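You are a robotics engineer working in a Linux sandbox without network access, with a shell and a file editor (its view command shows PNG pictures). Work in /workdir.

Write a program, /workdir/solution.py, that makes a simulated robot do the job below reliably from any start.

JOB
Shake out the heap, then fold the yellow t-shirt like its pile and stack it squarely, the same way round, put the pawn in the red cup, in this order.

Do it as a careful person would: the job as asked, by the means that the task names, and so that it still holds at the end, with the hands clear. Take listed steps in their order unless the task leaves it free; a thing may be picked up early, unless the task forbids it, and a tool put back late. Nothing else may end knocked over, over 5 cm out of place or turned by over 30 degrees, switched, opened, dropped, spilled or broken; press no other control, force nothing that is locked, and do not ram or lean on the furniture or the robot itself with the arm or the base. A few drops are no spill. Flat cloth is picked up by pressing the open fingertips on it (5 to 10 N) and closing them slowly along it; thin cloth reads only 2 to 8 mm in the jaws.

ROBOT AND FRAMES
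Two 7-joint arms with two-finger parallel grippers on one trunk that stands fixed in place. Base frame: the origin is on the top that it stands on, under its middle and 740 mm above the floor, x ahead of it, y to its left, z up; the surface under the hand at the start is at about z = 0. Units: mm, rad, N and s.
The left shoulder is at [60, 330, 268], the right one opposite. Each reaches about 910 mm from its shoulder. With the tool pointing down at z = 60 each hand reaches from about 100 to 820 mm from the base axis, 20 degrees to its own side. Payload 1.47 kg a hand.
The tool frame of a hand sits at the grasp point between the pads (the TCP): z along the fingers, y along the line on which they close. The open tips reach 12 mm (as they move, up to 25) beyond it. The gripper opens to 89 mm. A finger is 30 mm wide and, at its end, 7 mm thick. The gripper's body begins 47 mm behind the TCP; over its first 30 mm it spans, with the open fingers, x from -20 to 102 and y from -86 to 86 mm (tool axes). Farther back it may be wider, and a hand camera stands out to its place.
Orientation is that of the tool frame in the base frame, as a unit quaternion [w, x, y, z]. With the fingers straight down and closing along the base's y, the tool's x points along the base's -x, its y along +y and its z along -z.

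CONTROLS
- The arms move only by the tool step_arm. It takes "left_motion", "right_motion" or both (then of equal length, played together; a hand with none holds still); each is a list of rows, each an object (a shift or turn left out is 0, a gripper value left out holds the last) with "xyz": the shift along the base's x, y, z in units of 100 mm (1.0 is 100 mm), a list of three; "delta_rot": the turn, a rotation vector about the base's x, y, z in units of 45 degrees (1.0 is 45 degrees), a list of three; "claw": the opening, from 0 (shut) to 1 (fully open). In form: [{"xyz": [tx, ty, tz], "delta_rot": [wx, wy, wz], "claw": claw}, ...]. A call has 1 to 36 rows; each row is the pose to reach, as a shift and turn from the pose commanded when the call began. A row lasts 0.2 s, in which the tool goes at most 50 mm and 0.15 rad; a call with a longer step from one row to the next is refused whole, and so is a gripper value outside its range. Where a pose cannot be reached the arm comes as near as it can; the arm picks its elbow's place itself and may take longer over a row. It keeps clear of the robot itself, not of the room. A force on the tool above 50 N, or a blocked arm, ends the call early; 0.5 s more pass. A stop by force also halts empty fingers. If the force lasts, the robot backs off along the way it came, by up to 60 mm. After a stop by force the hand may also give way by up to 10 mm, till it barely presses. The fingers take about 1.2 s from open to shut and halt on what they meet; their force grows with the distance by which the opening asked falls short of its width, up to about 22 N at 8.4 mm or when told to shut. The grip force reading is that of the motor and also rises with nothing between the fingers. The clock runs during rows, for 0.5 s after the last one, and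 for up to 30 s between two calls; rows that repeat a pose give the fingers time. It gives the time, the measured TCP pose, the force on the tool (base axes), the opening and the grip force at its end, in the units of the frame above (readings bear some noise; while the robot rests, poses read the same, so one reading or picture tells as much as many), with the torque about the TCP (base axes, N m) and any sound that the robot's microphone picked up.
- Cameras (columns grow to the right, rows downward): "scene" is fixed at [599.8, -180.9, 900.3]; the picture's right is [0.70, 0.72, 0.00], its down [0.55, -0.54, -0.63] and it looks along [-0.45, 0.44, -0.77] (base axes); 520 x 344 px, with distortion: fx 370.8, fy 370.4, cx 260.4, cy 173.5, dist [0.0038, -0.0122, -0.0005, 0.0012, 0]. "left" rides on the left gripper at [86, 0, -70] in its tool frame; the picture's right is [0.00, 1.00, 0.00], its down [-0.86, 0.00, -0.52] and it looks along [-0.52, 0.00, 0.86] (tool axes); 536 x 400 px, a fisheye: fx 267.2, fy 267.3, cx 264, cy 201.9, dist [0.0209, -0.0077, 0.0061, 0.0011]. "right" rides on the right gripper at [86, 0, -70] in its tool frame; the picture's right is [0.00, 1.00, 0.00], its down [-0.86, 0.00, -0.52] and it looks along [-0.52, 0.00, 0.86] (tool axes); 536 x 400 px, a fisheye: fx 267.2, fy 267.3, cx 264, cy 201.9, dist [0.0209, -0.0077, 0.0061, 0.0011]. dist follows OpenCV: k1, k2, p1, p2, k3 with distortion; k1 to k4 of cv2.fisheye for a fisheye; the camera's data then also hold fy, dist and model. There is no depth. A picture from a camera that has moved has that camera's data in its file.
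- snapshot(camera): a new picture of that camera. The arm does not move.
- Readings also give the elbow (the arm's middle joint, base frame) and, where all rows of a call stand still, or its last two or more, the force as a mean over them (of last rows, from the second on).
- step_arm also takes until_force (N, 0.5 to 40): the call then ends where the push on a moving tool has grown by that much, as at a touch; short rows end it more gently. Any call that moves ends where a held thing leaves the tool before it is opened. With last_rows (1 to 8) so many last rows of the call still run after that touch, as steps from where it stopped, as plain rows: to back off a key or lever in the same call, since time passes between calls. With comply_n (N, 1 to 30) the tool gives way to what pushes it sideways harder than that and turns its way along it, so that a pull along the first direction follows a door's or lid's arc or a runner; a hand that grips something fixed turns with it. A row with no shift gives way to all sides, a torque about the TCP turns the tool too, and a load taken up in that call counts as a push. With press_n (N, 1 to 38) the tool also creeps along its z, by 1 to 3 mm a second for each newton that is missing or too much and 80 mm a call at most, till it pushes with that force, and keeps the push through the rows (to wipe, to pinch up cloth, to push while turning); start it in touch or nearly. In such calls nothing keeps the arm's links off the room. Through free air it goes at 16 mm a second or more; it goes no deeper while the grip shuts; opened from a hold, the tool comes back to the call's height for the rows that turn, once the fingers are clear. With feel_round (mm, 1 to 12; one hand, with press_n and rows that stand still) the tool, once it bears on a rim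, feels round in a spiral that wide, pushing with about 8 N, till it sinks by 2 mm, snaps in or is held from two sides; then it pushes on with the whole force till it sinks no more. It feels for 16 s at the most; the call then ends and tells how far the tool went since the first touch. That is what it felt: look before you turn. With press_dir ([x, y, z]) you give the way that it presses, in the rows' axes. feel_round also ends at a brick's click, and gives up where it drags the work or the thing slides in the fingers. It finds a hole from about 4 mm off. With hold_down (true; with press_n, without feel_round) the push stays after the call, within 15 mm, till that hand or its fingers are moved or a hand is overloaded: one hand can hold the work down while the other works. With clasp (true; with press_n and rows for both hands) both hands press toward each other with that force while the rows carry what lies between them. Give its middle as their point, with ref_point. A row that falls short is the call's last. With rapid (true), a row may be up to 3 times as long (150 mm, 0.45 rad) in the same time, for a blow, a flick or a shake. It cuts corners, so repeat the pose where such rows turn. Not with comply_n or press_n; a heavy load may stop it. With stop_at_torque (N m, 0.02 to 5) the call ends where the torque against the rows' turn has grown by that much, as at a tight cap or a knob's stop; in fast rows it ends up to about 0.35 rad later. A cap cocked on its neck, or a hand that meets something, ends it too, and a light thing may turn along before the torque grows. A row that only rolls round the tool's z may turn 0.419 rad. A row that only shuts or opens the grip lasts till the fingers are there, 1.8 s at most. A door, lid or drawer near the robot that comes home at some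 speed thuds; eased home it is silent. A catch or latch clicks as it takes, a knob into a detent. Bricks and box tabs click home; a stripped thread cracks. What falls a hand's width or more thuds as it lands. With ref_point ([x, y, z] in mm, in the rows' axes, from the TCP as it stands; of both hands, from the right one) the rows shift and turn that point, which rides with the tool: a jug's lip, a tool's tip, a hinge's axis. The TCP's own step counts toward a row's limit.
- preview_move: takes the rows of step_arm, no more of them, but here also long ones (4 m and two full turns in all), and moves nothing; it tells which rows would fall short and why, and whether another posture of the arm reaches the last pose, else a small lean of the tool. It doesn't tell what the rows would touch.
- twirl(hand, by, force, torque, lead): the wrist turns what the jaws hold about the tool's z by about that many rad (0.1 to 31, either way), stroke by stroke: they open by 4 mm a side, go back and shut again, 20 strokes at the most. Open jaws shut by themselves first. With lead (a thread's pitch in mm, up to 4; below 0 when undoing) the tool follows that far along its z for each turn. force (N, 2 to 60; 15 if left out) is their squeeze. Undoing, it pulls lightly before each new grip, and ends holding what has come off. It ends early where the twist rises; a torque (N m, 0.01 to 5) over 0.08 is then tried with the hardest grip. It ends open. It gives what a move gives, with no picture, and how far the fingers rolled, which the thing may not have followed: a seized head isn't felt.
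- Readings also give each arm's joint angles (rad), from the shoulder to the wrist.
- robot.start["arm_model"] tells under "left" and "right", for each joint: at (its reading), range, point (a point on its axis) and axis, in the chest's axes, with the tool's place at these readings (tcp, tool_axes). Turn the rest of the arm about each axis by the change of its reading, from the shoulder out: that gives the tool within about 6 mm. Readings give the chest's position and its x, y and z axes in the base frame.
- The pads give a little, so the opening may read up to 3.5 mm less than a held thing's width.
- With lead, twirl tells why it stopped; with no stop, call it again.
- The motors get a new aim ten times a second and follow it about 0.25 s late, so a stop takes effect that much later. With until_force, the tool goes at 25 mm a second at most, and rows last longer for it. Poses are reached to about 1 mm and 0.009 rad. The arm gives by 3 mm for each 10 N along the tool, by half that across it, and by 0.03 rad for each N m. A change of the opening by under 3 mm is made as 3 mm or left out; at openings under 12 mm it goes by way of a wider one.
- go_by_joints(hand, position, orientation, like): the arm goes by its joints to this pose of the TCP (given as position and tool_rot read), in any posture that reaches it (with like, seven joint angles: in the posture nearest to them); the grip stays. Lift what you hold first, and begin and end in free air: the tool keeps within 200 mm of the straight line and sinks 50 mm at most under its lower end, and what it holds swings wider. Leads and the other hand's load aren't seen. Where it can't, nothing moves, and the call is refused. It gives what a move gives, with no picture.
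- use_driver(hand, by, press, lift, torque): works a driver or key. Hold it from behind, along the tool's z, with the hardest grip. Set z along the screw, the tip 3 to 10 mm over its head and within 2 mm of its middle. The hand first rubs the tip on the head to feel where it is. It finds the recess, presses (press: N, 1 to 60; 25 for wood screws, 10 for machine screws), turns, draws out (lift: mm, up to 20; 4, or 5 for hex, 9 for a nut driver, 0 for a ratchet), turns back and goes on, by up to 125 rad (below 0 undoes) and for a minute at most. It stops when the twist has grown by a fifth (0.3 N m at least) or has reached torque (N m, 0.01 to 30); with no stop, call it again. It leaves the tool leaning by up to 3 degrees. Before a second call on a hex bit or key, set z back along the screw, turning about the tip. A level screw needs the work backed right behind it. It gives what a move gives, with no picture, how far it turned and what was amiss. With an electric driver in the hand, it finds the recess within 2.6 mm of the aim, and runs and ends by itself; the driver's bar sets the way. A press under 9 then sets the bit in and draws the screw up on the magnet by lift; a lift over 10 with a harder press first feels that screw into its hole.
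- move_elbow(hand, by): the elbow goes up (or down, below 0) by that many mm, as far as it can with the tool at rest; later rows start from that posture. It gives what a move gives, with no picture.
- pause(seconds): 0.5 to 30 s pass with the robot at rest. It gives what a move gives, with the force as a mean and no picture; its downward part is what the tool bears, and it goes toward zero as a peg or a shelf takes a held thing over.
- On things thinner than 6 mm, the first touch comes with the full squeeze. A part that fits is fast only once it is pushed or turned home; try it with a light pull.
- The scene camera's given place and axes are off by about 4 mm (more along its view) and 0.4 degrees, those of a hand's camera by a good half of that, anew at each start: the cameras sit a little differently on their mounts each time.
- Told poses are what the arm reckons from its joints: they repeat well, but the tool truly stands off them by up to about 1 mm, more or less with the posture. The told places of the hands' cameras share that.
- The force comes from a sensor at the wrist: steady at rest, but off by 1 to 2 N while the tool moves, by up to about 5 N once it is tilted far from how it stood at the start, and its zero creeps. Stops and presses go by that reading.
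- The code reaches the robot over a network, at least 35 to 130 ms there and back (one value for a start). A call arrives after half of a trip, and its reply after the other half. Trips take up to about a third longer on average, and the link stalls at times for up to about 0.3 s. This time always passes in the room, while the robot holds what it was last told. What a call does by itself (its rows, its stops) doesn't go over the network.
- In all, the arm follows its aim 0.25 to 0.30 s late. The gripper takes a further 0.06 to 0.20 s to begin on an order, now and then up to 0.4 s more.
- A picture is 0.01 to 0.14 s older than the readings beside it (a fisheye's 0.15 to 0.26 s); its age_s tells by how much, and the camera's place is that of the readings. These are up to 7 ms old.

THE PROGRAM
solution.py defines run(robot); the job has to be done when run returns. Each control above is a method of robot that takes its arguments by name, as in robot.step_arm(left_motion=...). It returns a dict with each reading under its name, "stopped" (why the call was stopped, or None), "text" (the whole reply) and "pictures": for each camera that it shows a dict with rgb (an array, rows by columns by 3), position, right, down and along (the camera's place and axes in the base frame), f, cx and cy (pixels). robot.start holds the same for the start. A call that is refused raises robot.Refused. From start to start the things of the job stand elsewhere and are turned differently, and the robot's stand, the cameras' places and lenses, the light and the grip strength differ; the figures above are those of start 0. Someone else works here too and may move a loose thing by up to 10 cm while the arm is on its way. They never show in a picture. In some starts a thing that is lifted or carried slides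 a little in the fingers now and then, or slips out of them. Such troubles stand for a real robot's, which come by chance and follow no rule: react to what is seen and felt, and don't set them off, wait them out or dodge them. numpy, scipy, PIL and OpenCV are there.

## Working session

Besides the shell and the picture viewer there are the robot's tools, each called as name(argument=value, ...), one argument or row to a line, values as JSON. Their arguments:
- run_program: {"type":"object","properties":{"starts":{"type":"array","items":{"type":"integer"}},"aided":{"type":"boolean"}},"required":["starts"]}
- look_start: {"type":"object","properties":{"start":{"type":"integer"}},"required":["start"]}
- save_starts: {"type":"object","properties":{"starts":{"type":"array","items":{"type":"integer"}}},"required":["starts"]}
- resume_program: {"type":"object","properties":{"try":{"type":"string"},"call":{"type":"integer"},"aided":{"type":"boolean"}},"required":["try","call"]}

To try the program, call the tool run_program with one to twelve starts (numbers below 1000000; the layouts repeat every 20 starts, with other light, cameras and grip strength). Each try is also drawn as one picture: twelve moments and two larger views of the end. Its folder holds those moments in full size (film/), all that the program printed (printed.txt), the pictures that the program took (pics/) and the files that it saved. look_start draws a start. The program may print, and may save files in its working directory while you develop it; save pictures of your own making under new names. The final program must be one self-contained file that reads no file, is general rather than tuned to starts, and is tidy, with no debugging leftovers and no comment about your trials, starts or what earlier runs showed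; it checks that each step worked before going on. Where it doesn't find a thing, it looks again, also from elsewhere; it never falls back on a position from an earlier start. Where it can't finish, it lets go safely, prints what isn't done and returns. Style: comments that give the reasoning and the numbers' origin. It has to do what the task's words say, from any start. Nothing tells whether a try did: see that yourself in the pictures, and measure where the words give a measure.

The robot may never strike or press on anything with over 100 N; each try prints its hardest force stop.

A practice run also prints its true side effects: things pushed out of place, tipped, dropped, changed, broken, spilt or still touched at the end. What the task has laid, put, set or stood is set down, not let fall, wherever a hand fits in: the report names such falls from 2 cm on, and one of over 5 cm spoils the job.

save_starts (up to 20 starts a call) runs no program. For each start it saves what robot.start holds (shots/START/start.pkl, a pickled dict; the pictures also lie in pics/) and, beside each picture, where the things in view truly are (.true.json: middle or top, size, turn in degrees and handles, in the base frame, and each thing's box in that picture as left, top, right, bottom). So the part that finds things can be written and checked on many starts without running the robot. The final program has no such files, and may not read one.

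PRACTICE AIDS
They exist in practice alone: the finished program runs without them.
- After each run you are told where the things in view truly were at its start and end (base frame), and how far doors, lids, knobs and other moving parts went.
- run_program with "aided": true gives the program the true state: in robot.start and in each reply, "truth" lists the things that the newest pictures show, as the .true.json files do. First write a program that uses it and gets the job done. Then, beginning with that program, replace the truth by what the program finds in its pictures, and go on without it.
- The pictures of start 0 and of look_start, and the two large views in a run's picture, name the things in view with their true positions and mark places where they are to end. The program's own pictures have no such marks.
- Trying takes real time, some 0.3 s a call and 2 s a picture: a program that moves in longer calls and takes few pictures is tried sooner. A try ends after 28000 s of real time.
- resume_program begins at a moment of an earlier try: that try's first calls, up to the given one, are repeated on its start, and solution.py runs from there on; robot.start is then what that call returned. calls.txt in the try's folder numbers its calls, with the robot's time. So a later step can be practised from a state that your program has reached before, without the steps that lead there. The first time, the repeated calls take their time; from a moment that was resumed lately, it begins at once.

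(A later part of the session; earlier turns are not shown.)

```bash
cd /workdir; ls runs | tail -20; for d in runs/033_start*; do echo == $d; grep -n -E "ROOM|mount|fold_in|wall" $d/log.txt | head -12; done | head -150
```

```text
032_start210
032_start211
032_start214
032_start215
032_start216
032_start218
032_start219
033_start220
033_start222
033_start223
033_start224
033_start226
033_start229
033_start231
033_start233
033_start234
033_start235
033_start236
033_start239
034_start65
== runs/033_start220
14:wall 728.0 lane -20.0 6.5
22:mount right 150 -0.9 6.49 24776.0 24796.0
98:fold_in 1 55 edge 142.96
102:[87] t=163.1 r=657 fold_in R[370, 33, 11, 1, 0, 0] F[0, 0, 1] o=2.7 q=[0.6, 0.4, 0.2, 2.2, -0.1, 0.6, 0.9]  
104:fold_in -1 55 edge 141.2
108:[92] t=173.9 r=696 fold_in R[371, -67, 12, 1, 0, 0] F[0, -1, 0] o=2.3 q=[0.6, 0.2, 0.1, 2.5, -0.0, 0.5, 0.7]  
113:fold_in 1 275 edge 162.55
117:[100] t=190.4 r=745 fold_in R[625, 21, 12, 1, 5, 0] F[0, 0, 1] o=2.7 q=[0.6, 0.8, -0.0, 1.4, -0.0, 0.8, 0.6]  
119:fold_in -1 275 edge 171.89
124:ROOM right [627, -33, 30, 1, 0, 0] [15, -651, -72, -383, -129]
125:SETBACK a wall is in the way
== runs/033_start222
12:wall 674.0 lane -180.0 1.5
19:mount right 150 -2.62 0.87 24652.0 24688.0
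72:fold_in 1 55 edge 142.24
76:[64] t=127.8 r=504 fold_in R[325, -124, 11, 0, 0, 0] F[0, 0, 0] o=3.6 q=[0.7, -0.0, -0.0, 2.7, 0.0, 0.4, 0.7]  
78:fold_in -1 55 edge 143.76
82:[69] t=138.2 r=559 fold_in R[323, -221, 11, 0, 0, 0] F[0, 0, 0] o=4.1 q=[-0.7, -0.4, 1.3, 2.8, 0.8, 0.6, -0.2]  
87:fold_in 1 275 edge 162.43
91:ROOM right [573, -127, 47, 0, 0, 0] [14, -504, -159, -296, -134]
92:SETBACK a wall is in the way
== runs/033_start223
10:wall 730.0 lane -180.0 1.5
17:mount right 150 0.91 1.38 24904.0 24968.0
94:fold_in 1 55 edge 144.92
98:[83] t=158.2 r=633 fold_in R[372, -131, 10, -1, 0, 0] F[0, 0, 0] o=2.4 q=[0.6, 0.1, -0.0, 2.6, 0.0, 0.4, 0.6]  
100:fold_in -1 55 edge 141.39
104:[88] t=168.4 r=670 fold_in R[370, -227, 12, -1, 0, 0] F[0, 0, 0] o=4.0 q=[-0.7, -0.1, 1.1, 2.8, 0.2, 0.4, 0.2]  
109:fold_in 1 275 edge 171.7
113:ROOM right [629, -157, 18, -1, 0, 0] [14, -524, -117, -338, -137]
114:SETBACK a wall is in the way
== runs/033_start224
11:wall 730.0 lane -175.0 1.25
18:mount right 150 2.35 -0.8 24816.0 24904.0
71:fold_in 1 55 edge 143.32
75:[63] t=117.9 r=460 fold_in R[371, -123, 11, 1, 0, 0] F[0, 0, 1] o=2.9 q=[0.6, 0.1, 0.0, 2.6, 0.0, 0.5, 0.6]  
77:fold_in -1 55 edge 144.87
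81:[68] t=129.2 r=515 fold_in R[370, -221, 11, 0, 0, 0] F[0, 0, 2] o=2.4 q=[-0.6, -0.1, 1.0, 2.8, 0.1, 0.4, 0.2]  
86:fold_in 1 275 edge 163.29
90:ROOM right [627, -136, 18, 1, 0, 0] [13, -508, -111, -344, -137]
91:SETBACK a wall is in the way
== runs/033_start226
14:wall 728.0 lane -25.0 6.25
22:mount right 150 -0.62 1.64 24640.0 24712.0
75:fold_in 1 55 edge 144.0
79:[67] t=130.2 r=477 fold_in R[370, 26, 10, -1, 0, 0] F[0, 0, 0] o=3.2 q=[0.6, 0.3, 0.2, 2.2, -0.1, 0.6, 1.0]  
81:fold_in -1 55 edge 144.3
85:[72] t=142.3 r=526 fold_in R[367, -73, 11, -1, 0, 0] F[0, 0, 1] o=2.9 q=[0.5, 0.2, 0.2, 2.5, -0.1, 0.5, 0.8]  
90:fold_in 1 275 edge 167.45
94:ROOM right [625, 3, 18, -1, 0, 0] [13, -619, -57, -398, -124]
95:SETBACK a wall is in the way
== runs/033_start229
11:wall 734.0 lane -185.0 1.75
18:mount right 150 2.42 -2.08 24828.0 24900.0
72:fold_in 1 55 edge 145.62
76:[64] t=123.3 r=482 fold_in R[378, -136, 10, 0, 0, 0] F[1, 0, 1] o=2.9 q=[0.6, 0.1, -0.0, 2.6, -0.0, 0.5, 0.6]  
78:fold_in -1 55 edge 146.43
82:[69] t=133.6 r=535 fold_in R[378, -227, 11, 0, 0, 0] F[0, 0, 1] o=2.4 q=[0.2, -0.0, 0.2, 2.7, 0.0, 0.4, 0.3]  
87:fold_in 1 275 edge 161.14
91:ROOM right [635, -148, 18, 0, 0, 0] [16, -517, -109, -346, -138]
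92:SETBACK a wall is in the way
== runs/033_start231
12:wall 682.0 lane -245.0 4.75
19:mount right 150 0.97 3.14 24824.0 24772.0
73:fold_in 1 55 edge 143.89
77:[65] t=122.8 r=496 fold_in R[322, -194, 11, 1, 0, 0] F[0, 0, 1] o=2.7 q=[0.5, -0.1, -0.0, 2.9, 0.0, 0.4, 0.4]  
79:fold_in -1 55 edge 142.66
83:[70] t=132.8 r=545 fold_in R[325, -291, 12, 1, 0, 0] F[0, 0, 0] o=2.7 q=[-0.8, -0.5, 1.2, 2.9, 0.8, 0.6, -0.4]  
88:fold_in 1 275 edge 158.98
92:ROOM right [579, -200, 18, 1, 0, 0] [13, -562, -176, -279, -142]
93:SETBACK a wall is in the way
== runs/033_start233
12:wall 678.0 lane -310.0 18.5
19:mount right 150 -0.44 -1.56 24820.0 24868.0
99:fold_in 1 55 edge 142.38
103:[88] t=161.4 r=664 fold_in R[322, -255, 11, 0, 0, 0] F[0, 0, 0] o=2.4 q=[-0.3, -0.2, 0.6, 2.9, 0.3, 0.4, 0.0]  
105:fold_in -1 55 edge 139.71
109:[93] t=172.2 r=703 fold_in R[322, -358, 12, 0, 0, 0] F[0, 0, 1] o=3.5 q=[0.4, -0.3, -0.6, 3.0, -0.4, 0.4, 0.1]  
114:fold_in 1 275 edge 163.48
118:ROOM right [579, -272, 18, 0, 1, 0] [16, -622, -191, -264, -149]
119:SETBACK a wall is in the way
== runs/033_start234
12:wall 678.0 lane -260.0 5.5
19:mount right 150 -0.22 1.34 24988.0 24884.0
74:fold_in 1 55 edge 142.56
78:[66] t=126.6 r=482 fold_in R[325, -208, 11, 0, 0, 0] F[0, 0, 1] o=3.6 q=[0.4, -0.2, 0.0, 2.9, 0.0, 0.4, 0.4]  
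80:fold_in -1 55 edge 145.44
84:[71] t=137.6 r=556 fold_in R[325, -304, 11, 0, 0, 0] F[0, 0, 0] o=3.6 q=[-0.9, -0.5, 1.2, 2.9, 0.9, 0.6, -0.5]  
89:fold_in 1 275 edge 170.54
93:ROOM right [581, -232, 18, 0, 0, 0] [19, -588, -181, -274, -145]
94:SETBACK a wall is in the way
== runs/033_start235
10:wall 680.0 lane -170.0 1.0
17:mount right 150 0.36 1.08 25132.0 25132.0
70:fold_in 1 55 edge 144.22
74:[62] t=116.4 r=460 fold_in R[321, -120, 12, 0, 0, 0] F[0, 0, 1] o=2.3 q=[0.7, -0.0, -0.0, 2.7, 0.0, 0.4, 0.7]  
76:fold_in -1 55 edge 145.78
80:[67] t=127.4 r=508 fold_in R[321, -214, 12, 0, 0, 0] F[0, 0, 0] o=2.1 q=[-0.6, -0.4, 1.2, 2.9, 0.7, 0.5, -0.1]  
85:fold_in 1 275 edge 166.27
89:ROOM right [577, -137, 18, 0, 1, 0] [12, -513, -162, -293, -134]
90:SETBACK a wall is in the way
== runs/033_start236
14:wall 728.0 lane -25.0 6.25
22:mount right 150 -0.48 0.81 24464.0 24608.0
75:fold_in 1 55 edge 143.26
79:[67] t=127.0 r=487 fold_in R[374, 26, 10, -1, 0, 0] F[0, 0, 1] o=2.7 q=[0.6, 0.4, 0.2, 2.2, -0.2, 0.6, 1.0]  
81:fold_in -1 55 edge 143.04
85:[72] t=136.7 r=536 fold_in R[372, -76, 11, -1, 0, 0] F[0, 0, 0] o=2.4 q=[0.5, 0.2, 0.2, 2.5, -0.1, 0.5, 0.7]  
90:fold_in 1 275 edge 168.77
94:[80] t=151.6 r=609 fold_in R[628, 0, 14, -1, 5, 0] F[-1, 0, 1] o=2.7 q=[0.6, 0.8, -0.1, 1.5, 0.0, 0.8, 0.6]  
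96:fold_in -1 275 edge 167.14
101:ROOM right [629, -57, 30, -1, 0, 0] [17, -671, -79, -376, -128]
102:SETBACK a wall is in the way
== runs/033_start239
12:wall 684.0 lane -295.0 10.55
19:mount right 150 5.47 4.16 25008.0 25016.0
75:fold_in 1 55 edge 144.29
79:[67] t=123.9 r=513 fold_in R[322, -260, 11, 2, 0, 0] F[0, 0, 0] o=2.4 q=[-0.3, -0.3, 0.6, 2.9, 0.3, 0.4, -0.0]  
81:fold_in -1 55 edge 144.71
85:[72] t=134.2 r=567 fold_in R[326, -355, 12, 2, 0, 0] F[0, 0, 0] o=2.0 q=[0.4, -0.3, -0.6, 3.0, -0.3, 0.4, 0.1]  
90:fold_in 1 275 edge 167.36
94:[80] t=148.2 r=640 fold_in R[579, -272, 15, 2, 0, 0] F[0, 0, 1] o=3.2 q=[0.3, 0.5, -0.2, 2.0, 0.2, 0.7, -0.0]  
96:fold_in -1 275 edge 164.26
101:ROOM right [582, -329, 30, 2, 0, 0] [13, -670, -189, -266, -153]
102:SETBACK a wall is in the way
```

```bash
cd /workdir; wc -l src/*.py; cat src/a_motion.py
```

```text
  379 src/a_motion.py
  324 src/b_vision.py
  894 src/c_job.py
   11 src/v1.py
    2 src/v2.py
    2 src/v3.py
  111 src/x1.py
   22 src/x2.py
 1745 total
"""Shake out the heap, fold the yellow t-shirt like its pile, stack it, and put the pawn in the red cup.

The shirt is hung by a tip to find its corners, spread face down with two hands, folded at both
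sides and then in half, and turned over as it is laid on the pile. Each step is checked by the
jaws' opening and by a picture; a step that fails is repeated, or the shirt is spread anew.
Lengths are in mm, angles in degrees and forces in N.
"""
import time
from contextlib import suppress

import cv2
import numpy as np
from scipy import ndimage, optimize
from scipy.spatial.transform import Rotation
import json  #DBG
T0 = time.time()  #DBG
def log(*a):  #DBG
    with open('log.txt', 'a') as f: print(*[np.round(x).astype(int).tolist() if isinstance(x, np.ndarray) else round(float(x), 2) if isinstance(x, (float, np.floating)) else x for x in a], file=f)  #DBG

HANDS = ('left', 'right')
SIDE = {'left': 1, 'right': -1}
AXES = ('right', 'down', 'along')   # of a camera

# The gripper, from its data sheet.
WIDE = 89.0         # full opening
TIP = 24.5          # how far the shut fingertips reach beyond the TCP
FINGER = 15.0       # half a finger's width
EYE = np.array([86.0, 0.0, -70.0 - TIP])    # the hand's camera, in tool axes from the fingertips
# The arm, from robot.start["arm_model"].
UPPER_ARM, FOREARM = 298.0, 351.0
ELBOW_AHEAD = 52.0                      # how far the elbow sits ahead of the upper arm's axis
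WRIST_BACK, WRIST_ASIDE = 247.0, 76.0   # where joint 6 sits, from the TCP
STRETCH = (180.0, 635.0)                # shoulder to joint 6, with a reserve at both ends
ARM_SIDE = 115.0                        # how far the elbow and the forearm stand out to the side
# Outer points of the hand's camera, body and wrist, in tool axes from the fingertips.
HULL = np.array([[104, 0, -85], [104, 0, -115], [-65, 0, -125], [-65, 0, -165], [0, 62, -75],
                 [0, -62, -75], [0, 50, -270], [0, -50, -270], [50, 0, -270], [-50, 0, -270]], float)


class Setback(Exception):
    """A step did not work; the caller lets go and tries again."""


# ---------------------------------------------------------------- plane geometry

def unit(angle):
    return np.array([np.cos(np.radians(angle)), np.sin(np.radians(angle))])


def heading(vector):
    return float(np.degrees(np.arctan2(vector[1], vector[0])))


def norm(vector):
    return float(np.linalg.norm(vector))


def wrap(angle, half=180.0):
    return (angle + half) % (2 * half) - half


def cheapest(options):
    return min(options, key=lambda option: option[0])


class Frame:
    """Axes on the table: v runs along `angle`, u to the left of it."""

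    def __init__(self, origin, angle):
        self.origin, self.angle = np.array(origin[:2], float), float(angle)
        self.u, self.v = unit(angle + 90), unit(angle)

    def at(self, u, v):
        return self.origin + np.multiply.outer(u, self.u) + np.multiply.outer(v, self.v)

    def local(self, points):
        offset = np.asarray(points)[..., :2] - self.origin
        return np.stack([offset @ self.u, offset @ self.v], -1)


# ---------------------------------------------------------------- poses
# A pose is [x, y, z, yaw, lean x, lean y]: the place of the shut fingertips, the way in which the
# camera stands out (the jaws close across it), and how far the fingers point away from plumb.

def pose(xy, z, yaw, lean=(0.0, 0.0)):
    return np.array([xy[0], xy[1], z, yaw, lean[0], lean[1]], float)


def shifted(p, by=(0.0, 0.0), up=0.0):
    return p + [by[0], by[1], up, 0, 0, 0]


def placed(p, xy=None, z=None):
    return pose(p if xy is None else xy, p[2] if z is None else z, p[3], p[4:])


def leaning(p):
    return Rotation.from_rotvec([p[5], -p[4], 0], degrees=True)


def rotation(p):
    return leaning(p) * Rotation.from_euler('xz', [180, p[3]], degrees=True)


def tcp(p):
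    return p[:3] - TIP * rotation(p).apply([0, 0, 1])


def backed(p, by):
    """Drawn back along the fingers."""
    return np.r_[p[:3] - rotation(p).apply([0, 0, by]), p[3:]]


def orbited(p, middle, angle):
    """Turned as a whole about the plumb line through a point."""
    turn = Frame((0, 0), angle)
    return pose(middle + turn.at(*(p[:2] - middle)[::-1]), p[2], p[3] + angle, turn.at(p[5], p[4]))


def peering(p, height):
    """Turned like p, with the thing at its place and that height 190 mm from the camera, clear of the fingers."""
    return np.r_[[*p[:2], height] - rotation(p).apply([40, 0, 90]), p[3:]]


def in_turn(*stations):
    """Turn a series of {hand: pose} into {hand: series of poses}."""
    return {hand: [station[hand] for station in stations] for hand in stations[0]}


class Arms:
    """Moves the hands through fingertip poses and keeps the latest reading."""

    def __init__(self, robot):
        self.robot, self.reading = robot, robot.start
        self.shoulder = {hand: np.add(robot.start['chest position'], robot.start['arm_model'][hand]['point'][0])
                         for hand in HANDS}
        self.opening = {hand: self.reading[hand + '_opening'] for hand in HANDS}
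        self.mount = {}         # how a hand's camera is turned off its told axes, once that is measured
        self.wall = np.inf      # x of the wall beyond the table, once it has been seen
        # A pale wall to the left can't be told from the table, so the arms keep to where the left
        # one stands at the start, and later to where things are seen to stand.
        self.free_y = max(self.shoulder['left'][1] + ARM_SIDE + 10, self.reading['left_position'][1] + 60)
        self.n = 0; self.truth = robot.start.get('truth')  #DBG

    def note(self, tag, hands=HANDS):  #DBG
        l = self.reading; self.n += 1  #DBG
        import sys; tag = tag or next(f.f_code.co_name for f in (sys._getframe(k) for k in range(2, 9)) if f.f_code.co_name not in ('go', 'play', 'swing', 'by_joints', 'note', '<genexpr>'))  #DBG
        log(f"[{self.n}] t={l['time_s']:.1f} r={time.time()-T0:.0f} {tag}", *[f"{h[0].upper()}{self.now(h).round().astype(int).tolist()} F{np.round(l[h+'_contact_force']).astype(int).tolist()} o={l[h+'_opening']} q={np.round(l[h+'_joint angles'],1).tolist()}" for h in hands], f"ey={l['left_elbow'][1]:.0f}" if l['left_elbow'][1] > 365 else '', ('STOP ' + l['stopped'][:110]) if l['stopped'] else '', *['NOTE ' + x[:170] for x in l['text'].split('\n') if any(k in x for k in ('short', 'sound', 'hardest press', 'reach', 'clear'))])  #DBG
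    def now(self, hand):
        w, x, y, z = self.reading[hand + '_tool_rot']
        tool = Rotation.from_quat([x, y, z, w])
        along = tool.apply([0, 0, 1])
        tips = self.reading[hand + '_position'] + TIP * along
        p = pose(tips, tips[2], 0, np.degrees(np.arccos(np.clip(-along[2], -1, 1))) * unit(heading(along)))
        # The joints tell which full turn the wrist is on, so that it is never wound into its stop.
        joints = self.reading[hand + '_joint angles']
        rough = -SIDE[hand] * np.degrees(joints[0] + joints[2] - joints[6])
        p[3] = rough + wrap(heading((leaning(p).inv() * tool).apply([1, 0, 0])) - rough)
        return p

    def gap(self, hand):
        return self.reading[hand + '_opening']

    def force(self, hand):
        return np.array(self.reading[hand + '_contact_force'])

    def azimuth(self, hand, point):
        return heading(point[:2] - self.shoulder[hand][:2])

    def excess(self, hand, p):
        """By how many mm and degrees a pose breaks each limit: two of the room, then those of the arm."""
        tool = rotation(p)
        top = p[:3] - (WRIST_BACK + TIP) * tool.apply([0, 0, 1])
        azimuth = self.azimuth(hand, top)
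        wrist = top - WRIST_ASIDE * leaning(p).apply([*unit(azimuth), 0]) - self.shoulder[hand]
        stretch = norm(wrist)
        bend = (UPPER_ARM ** 2 + stretch ** 2 - FOREARM ** 2) / (2 * UPPER_ARM * stretch)
        rise = np.arctan2(wrist[2], norm(wrist[:2])) + np.arccos(np.clip(bend, -1, 1))
        elbow, (ahead, aside) = UPPER_ARM * np.cos(rise), unit(azimuth)
        far, left = (p[:3] + tool.apply(HULL)).max(0)[:2]
        # An upper arm that leans back swings out to the left as the arm turns to the right.
        behind = (ELBOW_AHEAD - elbow) * np.sin(np.radians(np.clip(-2.5 * azimuth, 0, 90))) - 15
        arm_left = max(max(elbow * aside, wrist[1]) + ARM_SIDE * abs(ahead), behind + ARM_SIDE)
        return (far - (self.wall - 12), max(left, self.shoulder[hand][1] + arm_left) - self.free_y,
                stretch - STRETCH[1], STRETCH[0] - stretch,
                abs(p[3] - azimuth) - 155)      # joint 7 ends at 175

    def strain(self, hand, p):
        return sum(max(0.0, amount) for amount in self.excess(hand, p))

    def check_room(self, hand, p):
        """Refuse a pose that uses up the whole margin to a wall."""
        if max(self.excess(hand, p)[:2]) > max(12, 2 + max(self.excess(hand, self.now(hand))[:2])):
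            log('ROOM', hand, p, np.array(self.excess(hand, p)))  #DBG
            raise Setback('a wall is in the way')

    def eased(self, poses, along=None):
        """Add to all of {hand: pose} the least common lean (along one way, if given) that fits."""
        ways = [unit(angle) for angle in range(0, 360, 30)] if along is None else [along, -along]
        best = (np.inf, poses)
        for amount in range(0, 56, 4):
            if amount >= best[0]:
                break
            for way in ways:
                trial = {hand: p + [0, 0, 0, 0, *(amount * way)] for hand, p in poses.items()}
                cost = amount + 3 * sum(self.strain(hand, p) for hand, p in trial.items())
                if cost < best[0]:
                    best = (cost, trial)
        if best[0] > 70: log('STRAIN', best[0], *best[1].values())  #DBG
        return best[1]

    def stance(self, hand, points, closing):
        """The cost and pose of a hand at the first point, jaws along `closing`, that reaches them all.

        It leans only about the closing line, so that both fingertips meet the table together.
        """
        azimuth = self.azimuth(hand, points[0])
        options = []
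        for yaw in (azimuth + wrap(closing + quarter - azimuth) for quarter in (90, -90)):
            for lean in range(-40, 51, 5):
                poses = [pose(point, 0, yaw, lean * unit(yaw)) for point in points]
                cost = abs(lean) + 0.1 * abs(yaw - azimuth) + 3 * sum(self.strain(hand, p) for p in poses)
                options.append((cost, poses[0]))
        return cheapest(options)

    def vantage(self, hand, xy, height):
        """A pose whose camera looks down on xy from that height, or from as near it as it can.

        With a lean of 14 degrees toward the camera, plumb lies in the middle of the picture's
        clear part; the picture's long side is best laid along y.
        """
        outward = unit(self.azimuth(hand, np.asarray(xy)))
        options = []
        for yaw in range(-180, 181, 20):
            for lean in (14, 2, 26):
                for aside in (0, 50, 100, 150, -50):
                    p = pose((0, 0), 0, yaw, lean * unit(yaw))
                    p[:3] = [*(xy + aside * outward), height] - rotation(p).apply(EYE)
                    cost = 3 * self.strain(hand, p) + 0.2 * abs(yaw) + abs(lean - 14) + 0.5 * abs(aside)
                    options.append((cost, p))
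        return cheapest(options)[1]

    def row(self, hand, p):
        start = self.now(hand)
        turn = rotation(p) * rotation(start).inv()
        return {'xyz': ((tcp(p) - tcp(start)) / 100).tolist(),
                'delta_rot': (turn.as_rotvec(degrees=True) / 45).tolist(),
                'claw': float(np.clip(self.opening[hand] / WIDE, 0, 1))}

    def reaches(self, hand, poses):
        """Whether the robot itself finds the way through these poses clear of its own parts."""
        reply = self.robot.preview_move(**{hand + '_motion': [self.row(hand, p) for p in poses]})
        self.n += 1; log(f'[{self.n}] preview', reply['text'][:130])  #DBG
        return 'fall short' not in reply['text']

    def play(self, paths, **options):
        """Run {hand: [(pose, opening or None), ...]} row by row, 36 rows to a call."""
        count, done = len(next(iter(paths.values()))), 0
        while done < count:
            batch = {hand: path[done:done + 36] for hand, path in paths.items()}
            holding = [hand for hand in paths if self.opening[hand] == 0]
            motions = {}
            for hand, path in batch.items():
                motions[hand + '_motion'] = rows = []
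                for p, opening in path:
                    if opening is not None:
                        self.opening[hand] = opening
                    rows.append(self.row(hand, p))
            try:
                self.reading = self.robot.step_arm(**motions, **options)
            except self.robot.Refused as refusal:
                raise Setback(str(refusal))
            self.note('', paths)  #DBG
            stopped = self.reading['stopped']
            if not stopped:
                if any(norm(self.now(hand)[:3] - path[-1][0][:3]) > 30 for hand, path in batch.items()):
                    raise Setback('the arms cannot get there')
                done += 36
            elif 'until_force' in options:
                return
            elif 'left the tool' in stopped and not any(self.opening[hand] == 0 for hand in holding):
                # Cloth that drops off open fingers ends the call too: go on from the nearest row.
                misses = sum(np.linalg.norm([p - self.now(hand) for p, _ in path], axis=1)
                             for hand, path in batch.items())
                done += int(np.argmin(misses)) + 1
            else:
                raise Setback(stopped)

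    def go(self, goals, step=45.0, turn=8.0, opening=None, hold=0, **options):
        """Move in straight lines through {hand: pose or list of poses}.

        `step` (mm) and `turn` limit a row, a little under the robot's 50 mm and 0.15 rad; `step`
        and `opening` may also be lists, with one value for each leg.
        """
        goals = {hand: goal if isinstance(goal, list) else [goal] for hand, goal in goals.items()}
        here = {hand: self.now(hand) for hand in goals}
        paths = {hand: [] for hand in goals}
        for leg in range(len(next(iter(goals.values())))):
            leg_step = step[leg] if isinstance(step, list) else step
            leg_opening = opening[leg] if isinstance(opening, list) else opening
            ways = {hand: goals[hand][leg] - here[hand] for hand in goals}
            rows = max(1, *(int(np.ceil(max(norm(way[:3]) / leg_step, norm(way[3:]) / turn)))
                            for way in ways.values()))
            for hand, way in ways.items():
                self.check_room(hand, goals[hand][leg])
                paths[hand] += [(here[hand] + way * (row + 1) / rows, leg_opening) for row in range(rows)]
                here[hand] = goals[hand][leg]
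        self.play({hand: path + path[-1:] * hold for hand, path in paths.items()}, **options)

    def nearness(self, hand, start, end):
        """How far the hand gets into the far wall's margin when it goes by the joints.

        It then goes round the shoulder, and bulges by up to a tenth of its way.
        """
        foot = self.shoulder[hand][:2]
        polar = np.array([[norm(p[:2] - foot), self.azimuth(hand, p)] for p in (start, end)])
        amounts = []
        for part in np.linspace(0, 1, 11):
            radius, azimuth = polar[0] + part * (polar[1] - polar[0])
            radius += 0.35 * part * (1 - part) * norm(end[:3] - start[:3])
            amounts.append(self.excess(hand, placed(start + part * (end - start), foot + radius * unit(azimuth)))[0])
        return max(amounts)

    def swing(self, hand, p):
        """Go through free air by the joints, and by a point farther in if the wall is in the way."""
        self.check_room(hand, p)
        here = self.now(hand)
        allowed = 2 + max(0, self.excess(hand, here)[0], self.excess(hand, p)[0])
        if self.nearness(hand, here, p) > allowed:
            for inward in range(10, 171, 20):
                via = shifted((here + p) / 2, (-inward, 0))
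                if max(self.nearness(hand, here, via), self.nearness(hand, via, p)) <= allowed:
                    break
            self.by_joints(hand, self.eased({hand: via})[hand])
        self.by_joints(hand, p)

    def by_joints(self, hand, p):
        """Go in the posture that has the elbow straight up, for which rough angles will do."""
        azimuth = self.azimuth(hand, backed(p, WRIST_BACK + TIP))
        radius = norm(tcp(p)[:2] - self.shoulder[hand][:2])
        pitch = (radius - 480) / 300 + (330 - p[2]) / 500
        swivel, roll, twist = -SIDE[hand] * np.radians([azimuth, 1.2 * p[4:] @ unit(azimuth + 90), azimuth - p[3]])
        like = [swivel, pitch, 0, 2.0, roll, 1.2, twist]
        x, y, z, w = rotation(p).as_quat()
        try:
            self.reading = self.robot.go_by_joints(hand=hand, position=tcp(p).tolist(),
                                                   orientation=[w, x, y, z], like=like)
        except self.robot.Refused:
            log('REFUSED', hand, p)  #DBG
            return self.go({hand: p})
        self.note('swing', [hand])  #DBG
        if self.reading['stopped']:
            raise Setback(self.reading['stopped'])

    def rise(self, z, hands=HANDS):
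        """Take empty hands straight up to z at least, and open them wide for the cameras."""
        goals = {hand: self.now(hand) for hand in hands if self.opening[hand] < WIDE - 3}
        for hand in hands:
            if self.now(hand)[2] < z - 10:
                goals.update(self.eased({hand: placed(self.now(hand), z=z)}))
        try:
            if goals:
                self.go(goals, opening=WIDE)
        except Setback:     # the other arm may be overhead: slant away from its shoulder
            for hand, p in goals.items():
                self.go({hand: shifted(p, 70 * unit(self.azimuth(HANDS[hand == 'left'], p)))}, opening=WIDE)

    def picture(self, hand):
        time.sleep(0.3)     # a picture is up to 0.26 s old, and has to show the arm at rest
        reply = self.robot.snapshot(camera=hand)
        picture = dict(reply['pictures'][hand])
        axes = np.array([picture[axis] for axis in AXES], float)
        picture.update(zip(AXES, Rotation.from_rotvec(self.mount.get(hand, np.zeros(3)) @ axes).apply(axes)))
        self.n += 1; p = picture; self.truth = reply.get('truth'); t = next((t for t in self.truth or [] if t['name'] == 'yellow t-shirt'), None)  #DBG
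        import sys; name = next(f.f_code.co_name for f in (sys._getframe(k) for k in range(1, 9)) if f.f_code.co_name not in ('look', 'find_shirt', 'picture', '<genexpr>')); name = {'draw_out': 'rope', 'scoop': 'lifted', 'fold_sides': 'strip', 'measure_folded': 'packet', 'find_pile': 'pile', 'check_stack': 'placed', 'find_pawn_and_cup': 'things'}.get(name, name)  #DBG
        log(f'[{self.n}] snap', hand, name, {k: np.round(t[k]).astype(int).tolist() if k != 'lies_open' else t[k] for k in ('own_corners', 'neck', 'top_z', 'lies_open')} if t else '')  #DBG
        cv2.imwrite(f'v{self.n:03d}_{name}.png', p['rgb'][:, :, ::-1])  #DBG
        json.dump({**{k: (v.tolist() if isinstance(v, np.ndarray) else v) for k, v in p.items() if k != 'rgb'}, 'truth': t, 'all': self.truth}, open(f'v{self.n:03d}_{name}.json', 'w'))  #DBG
        return picture
```

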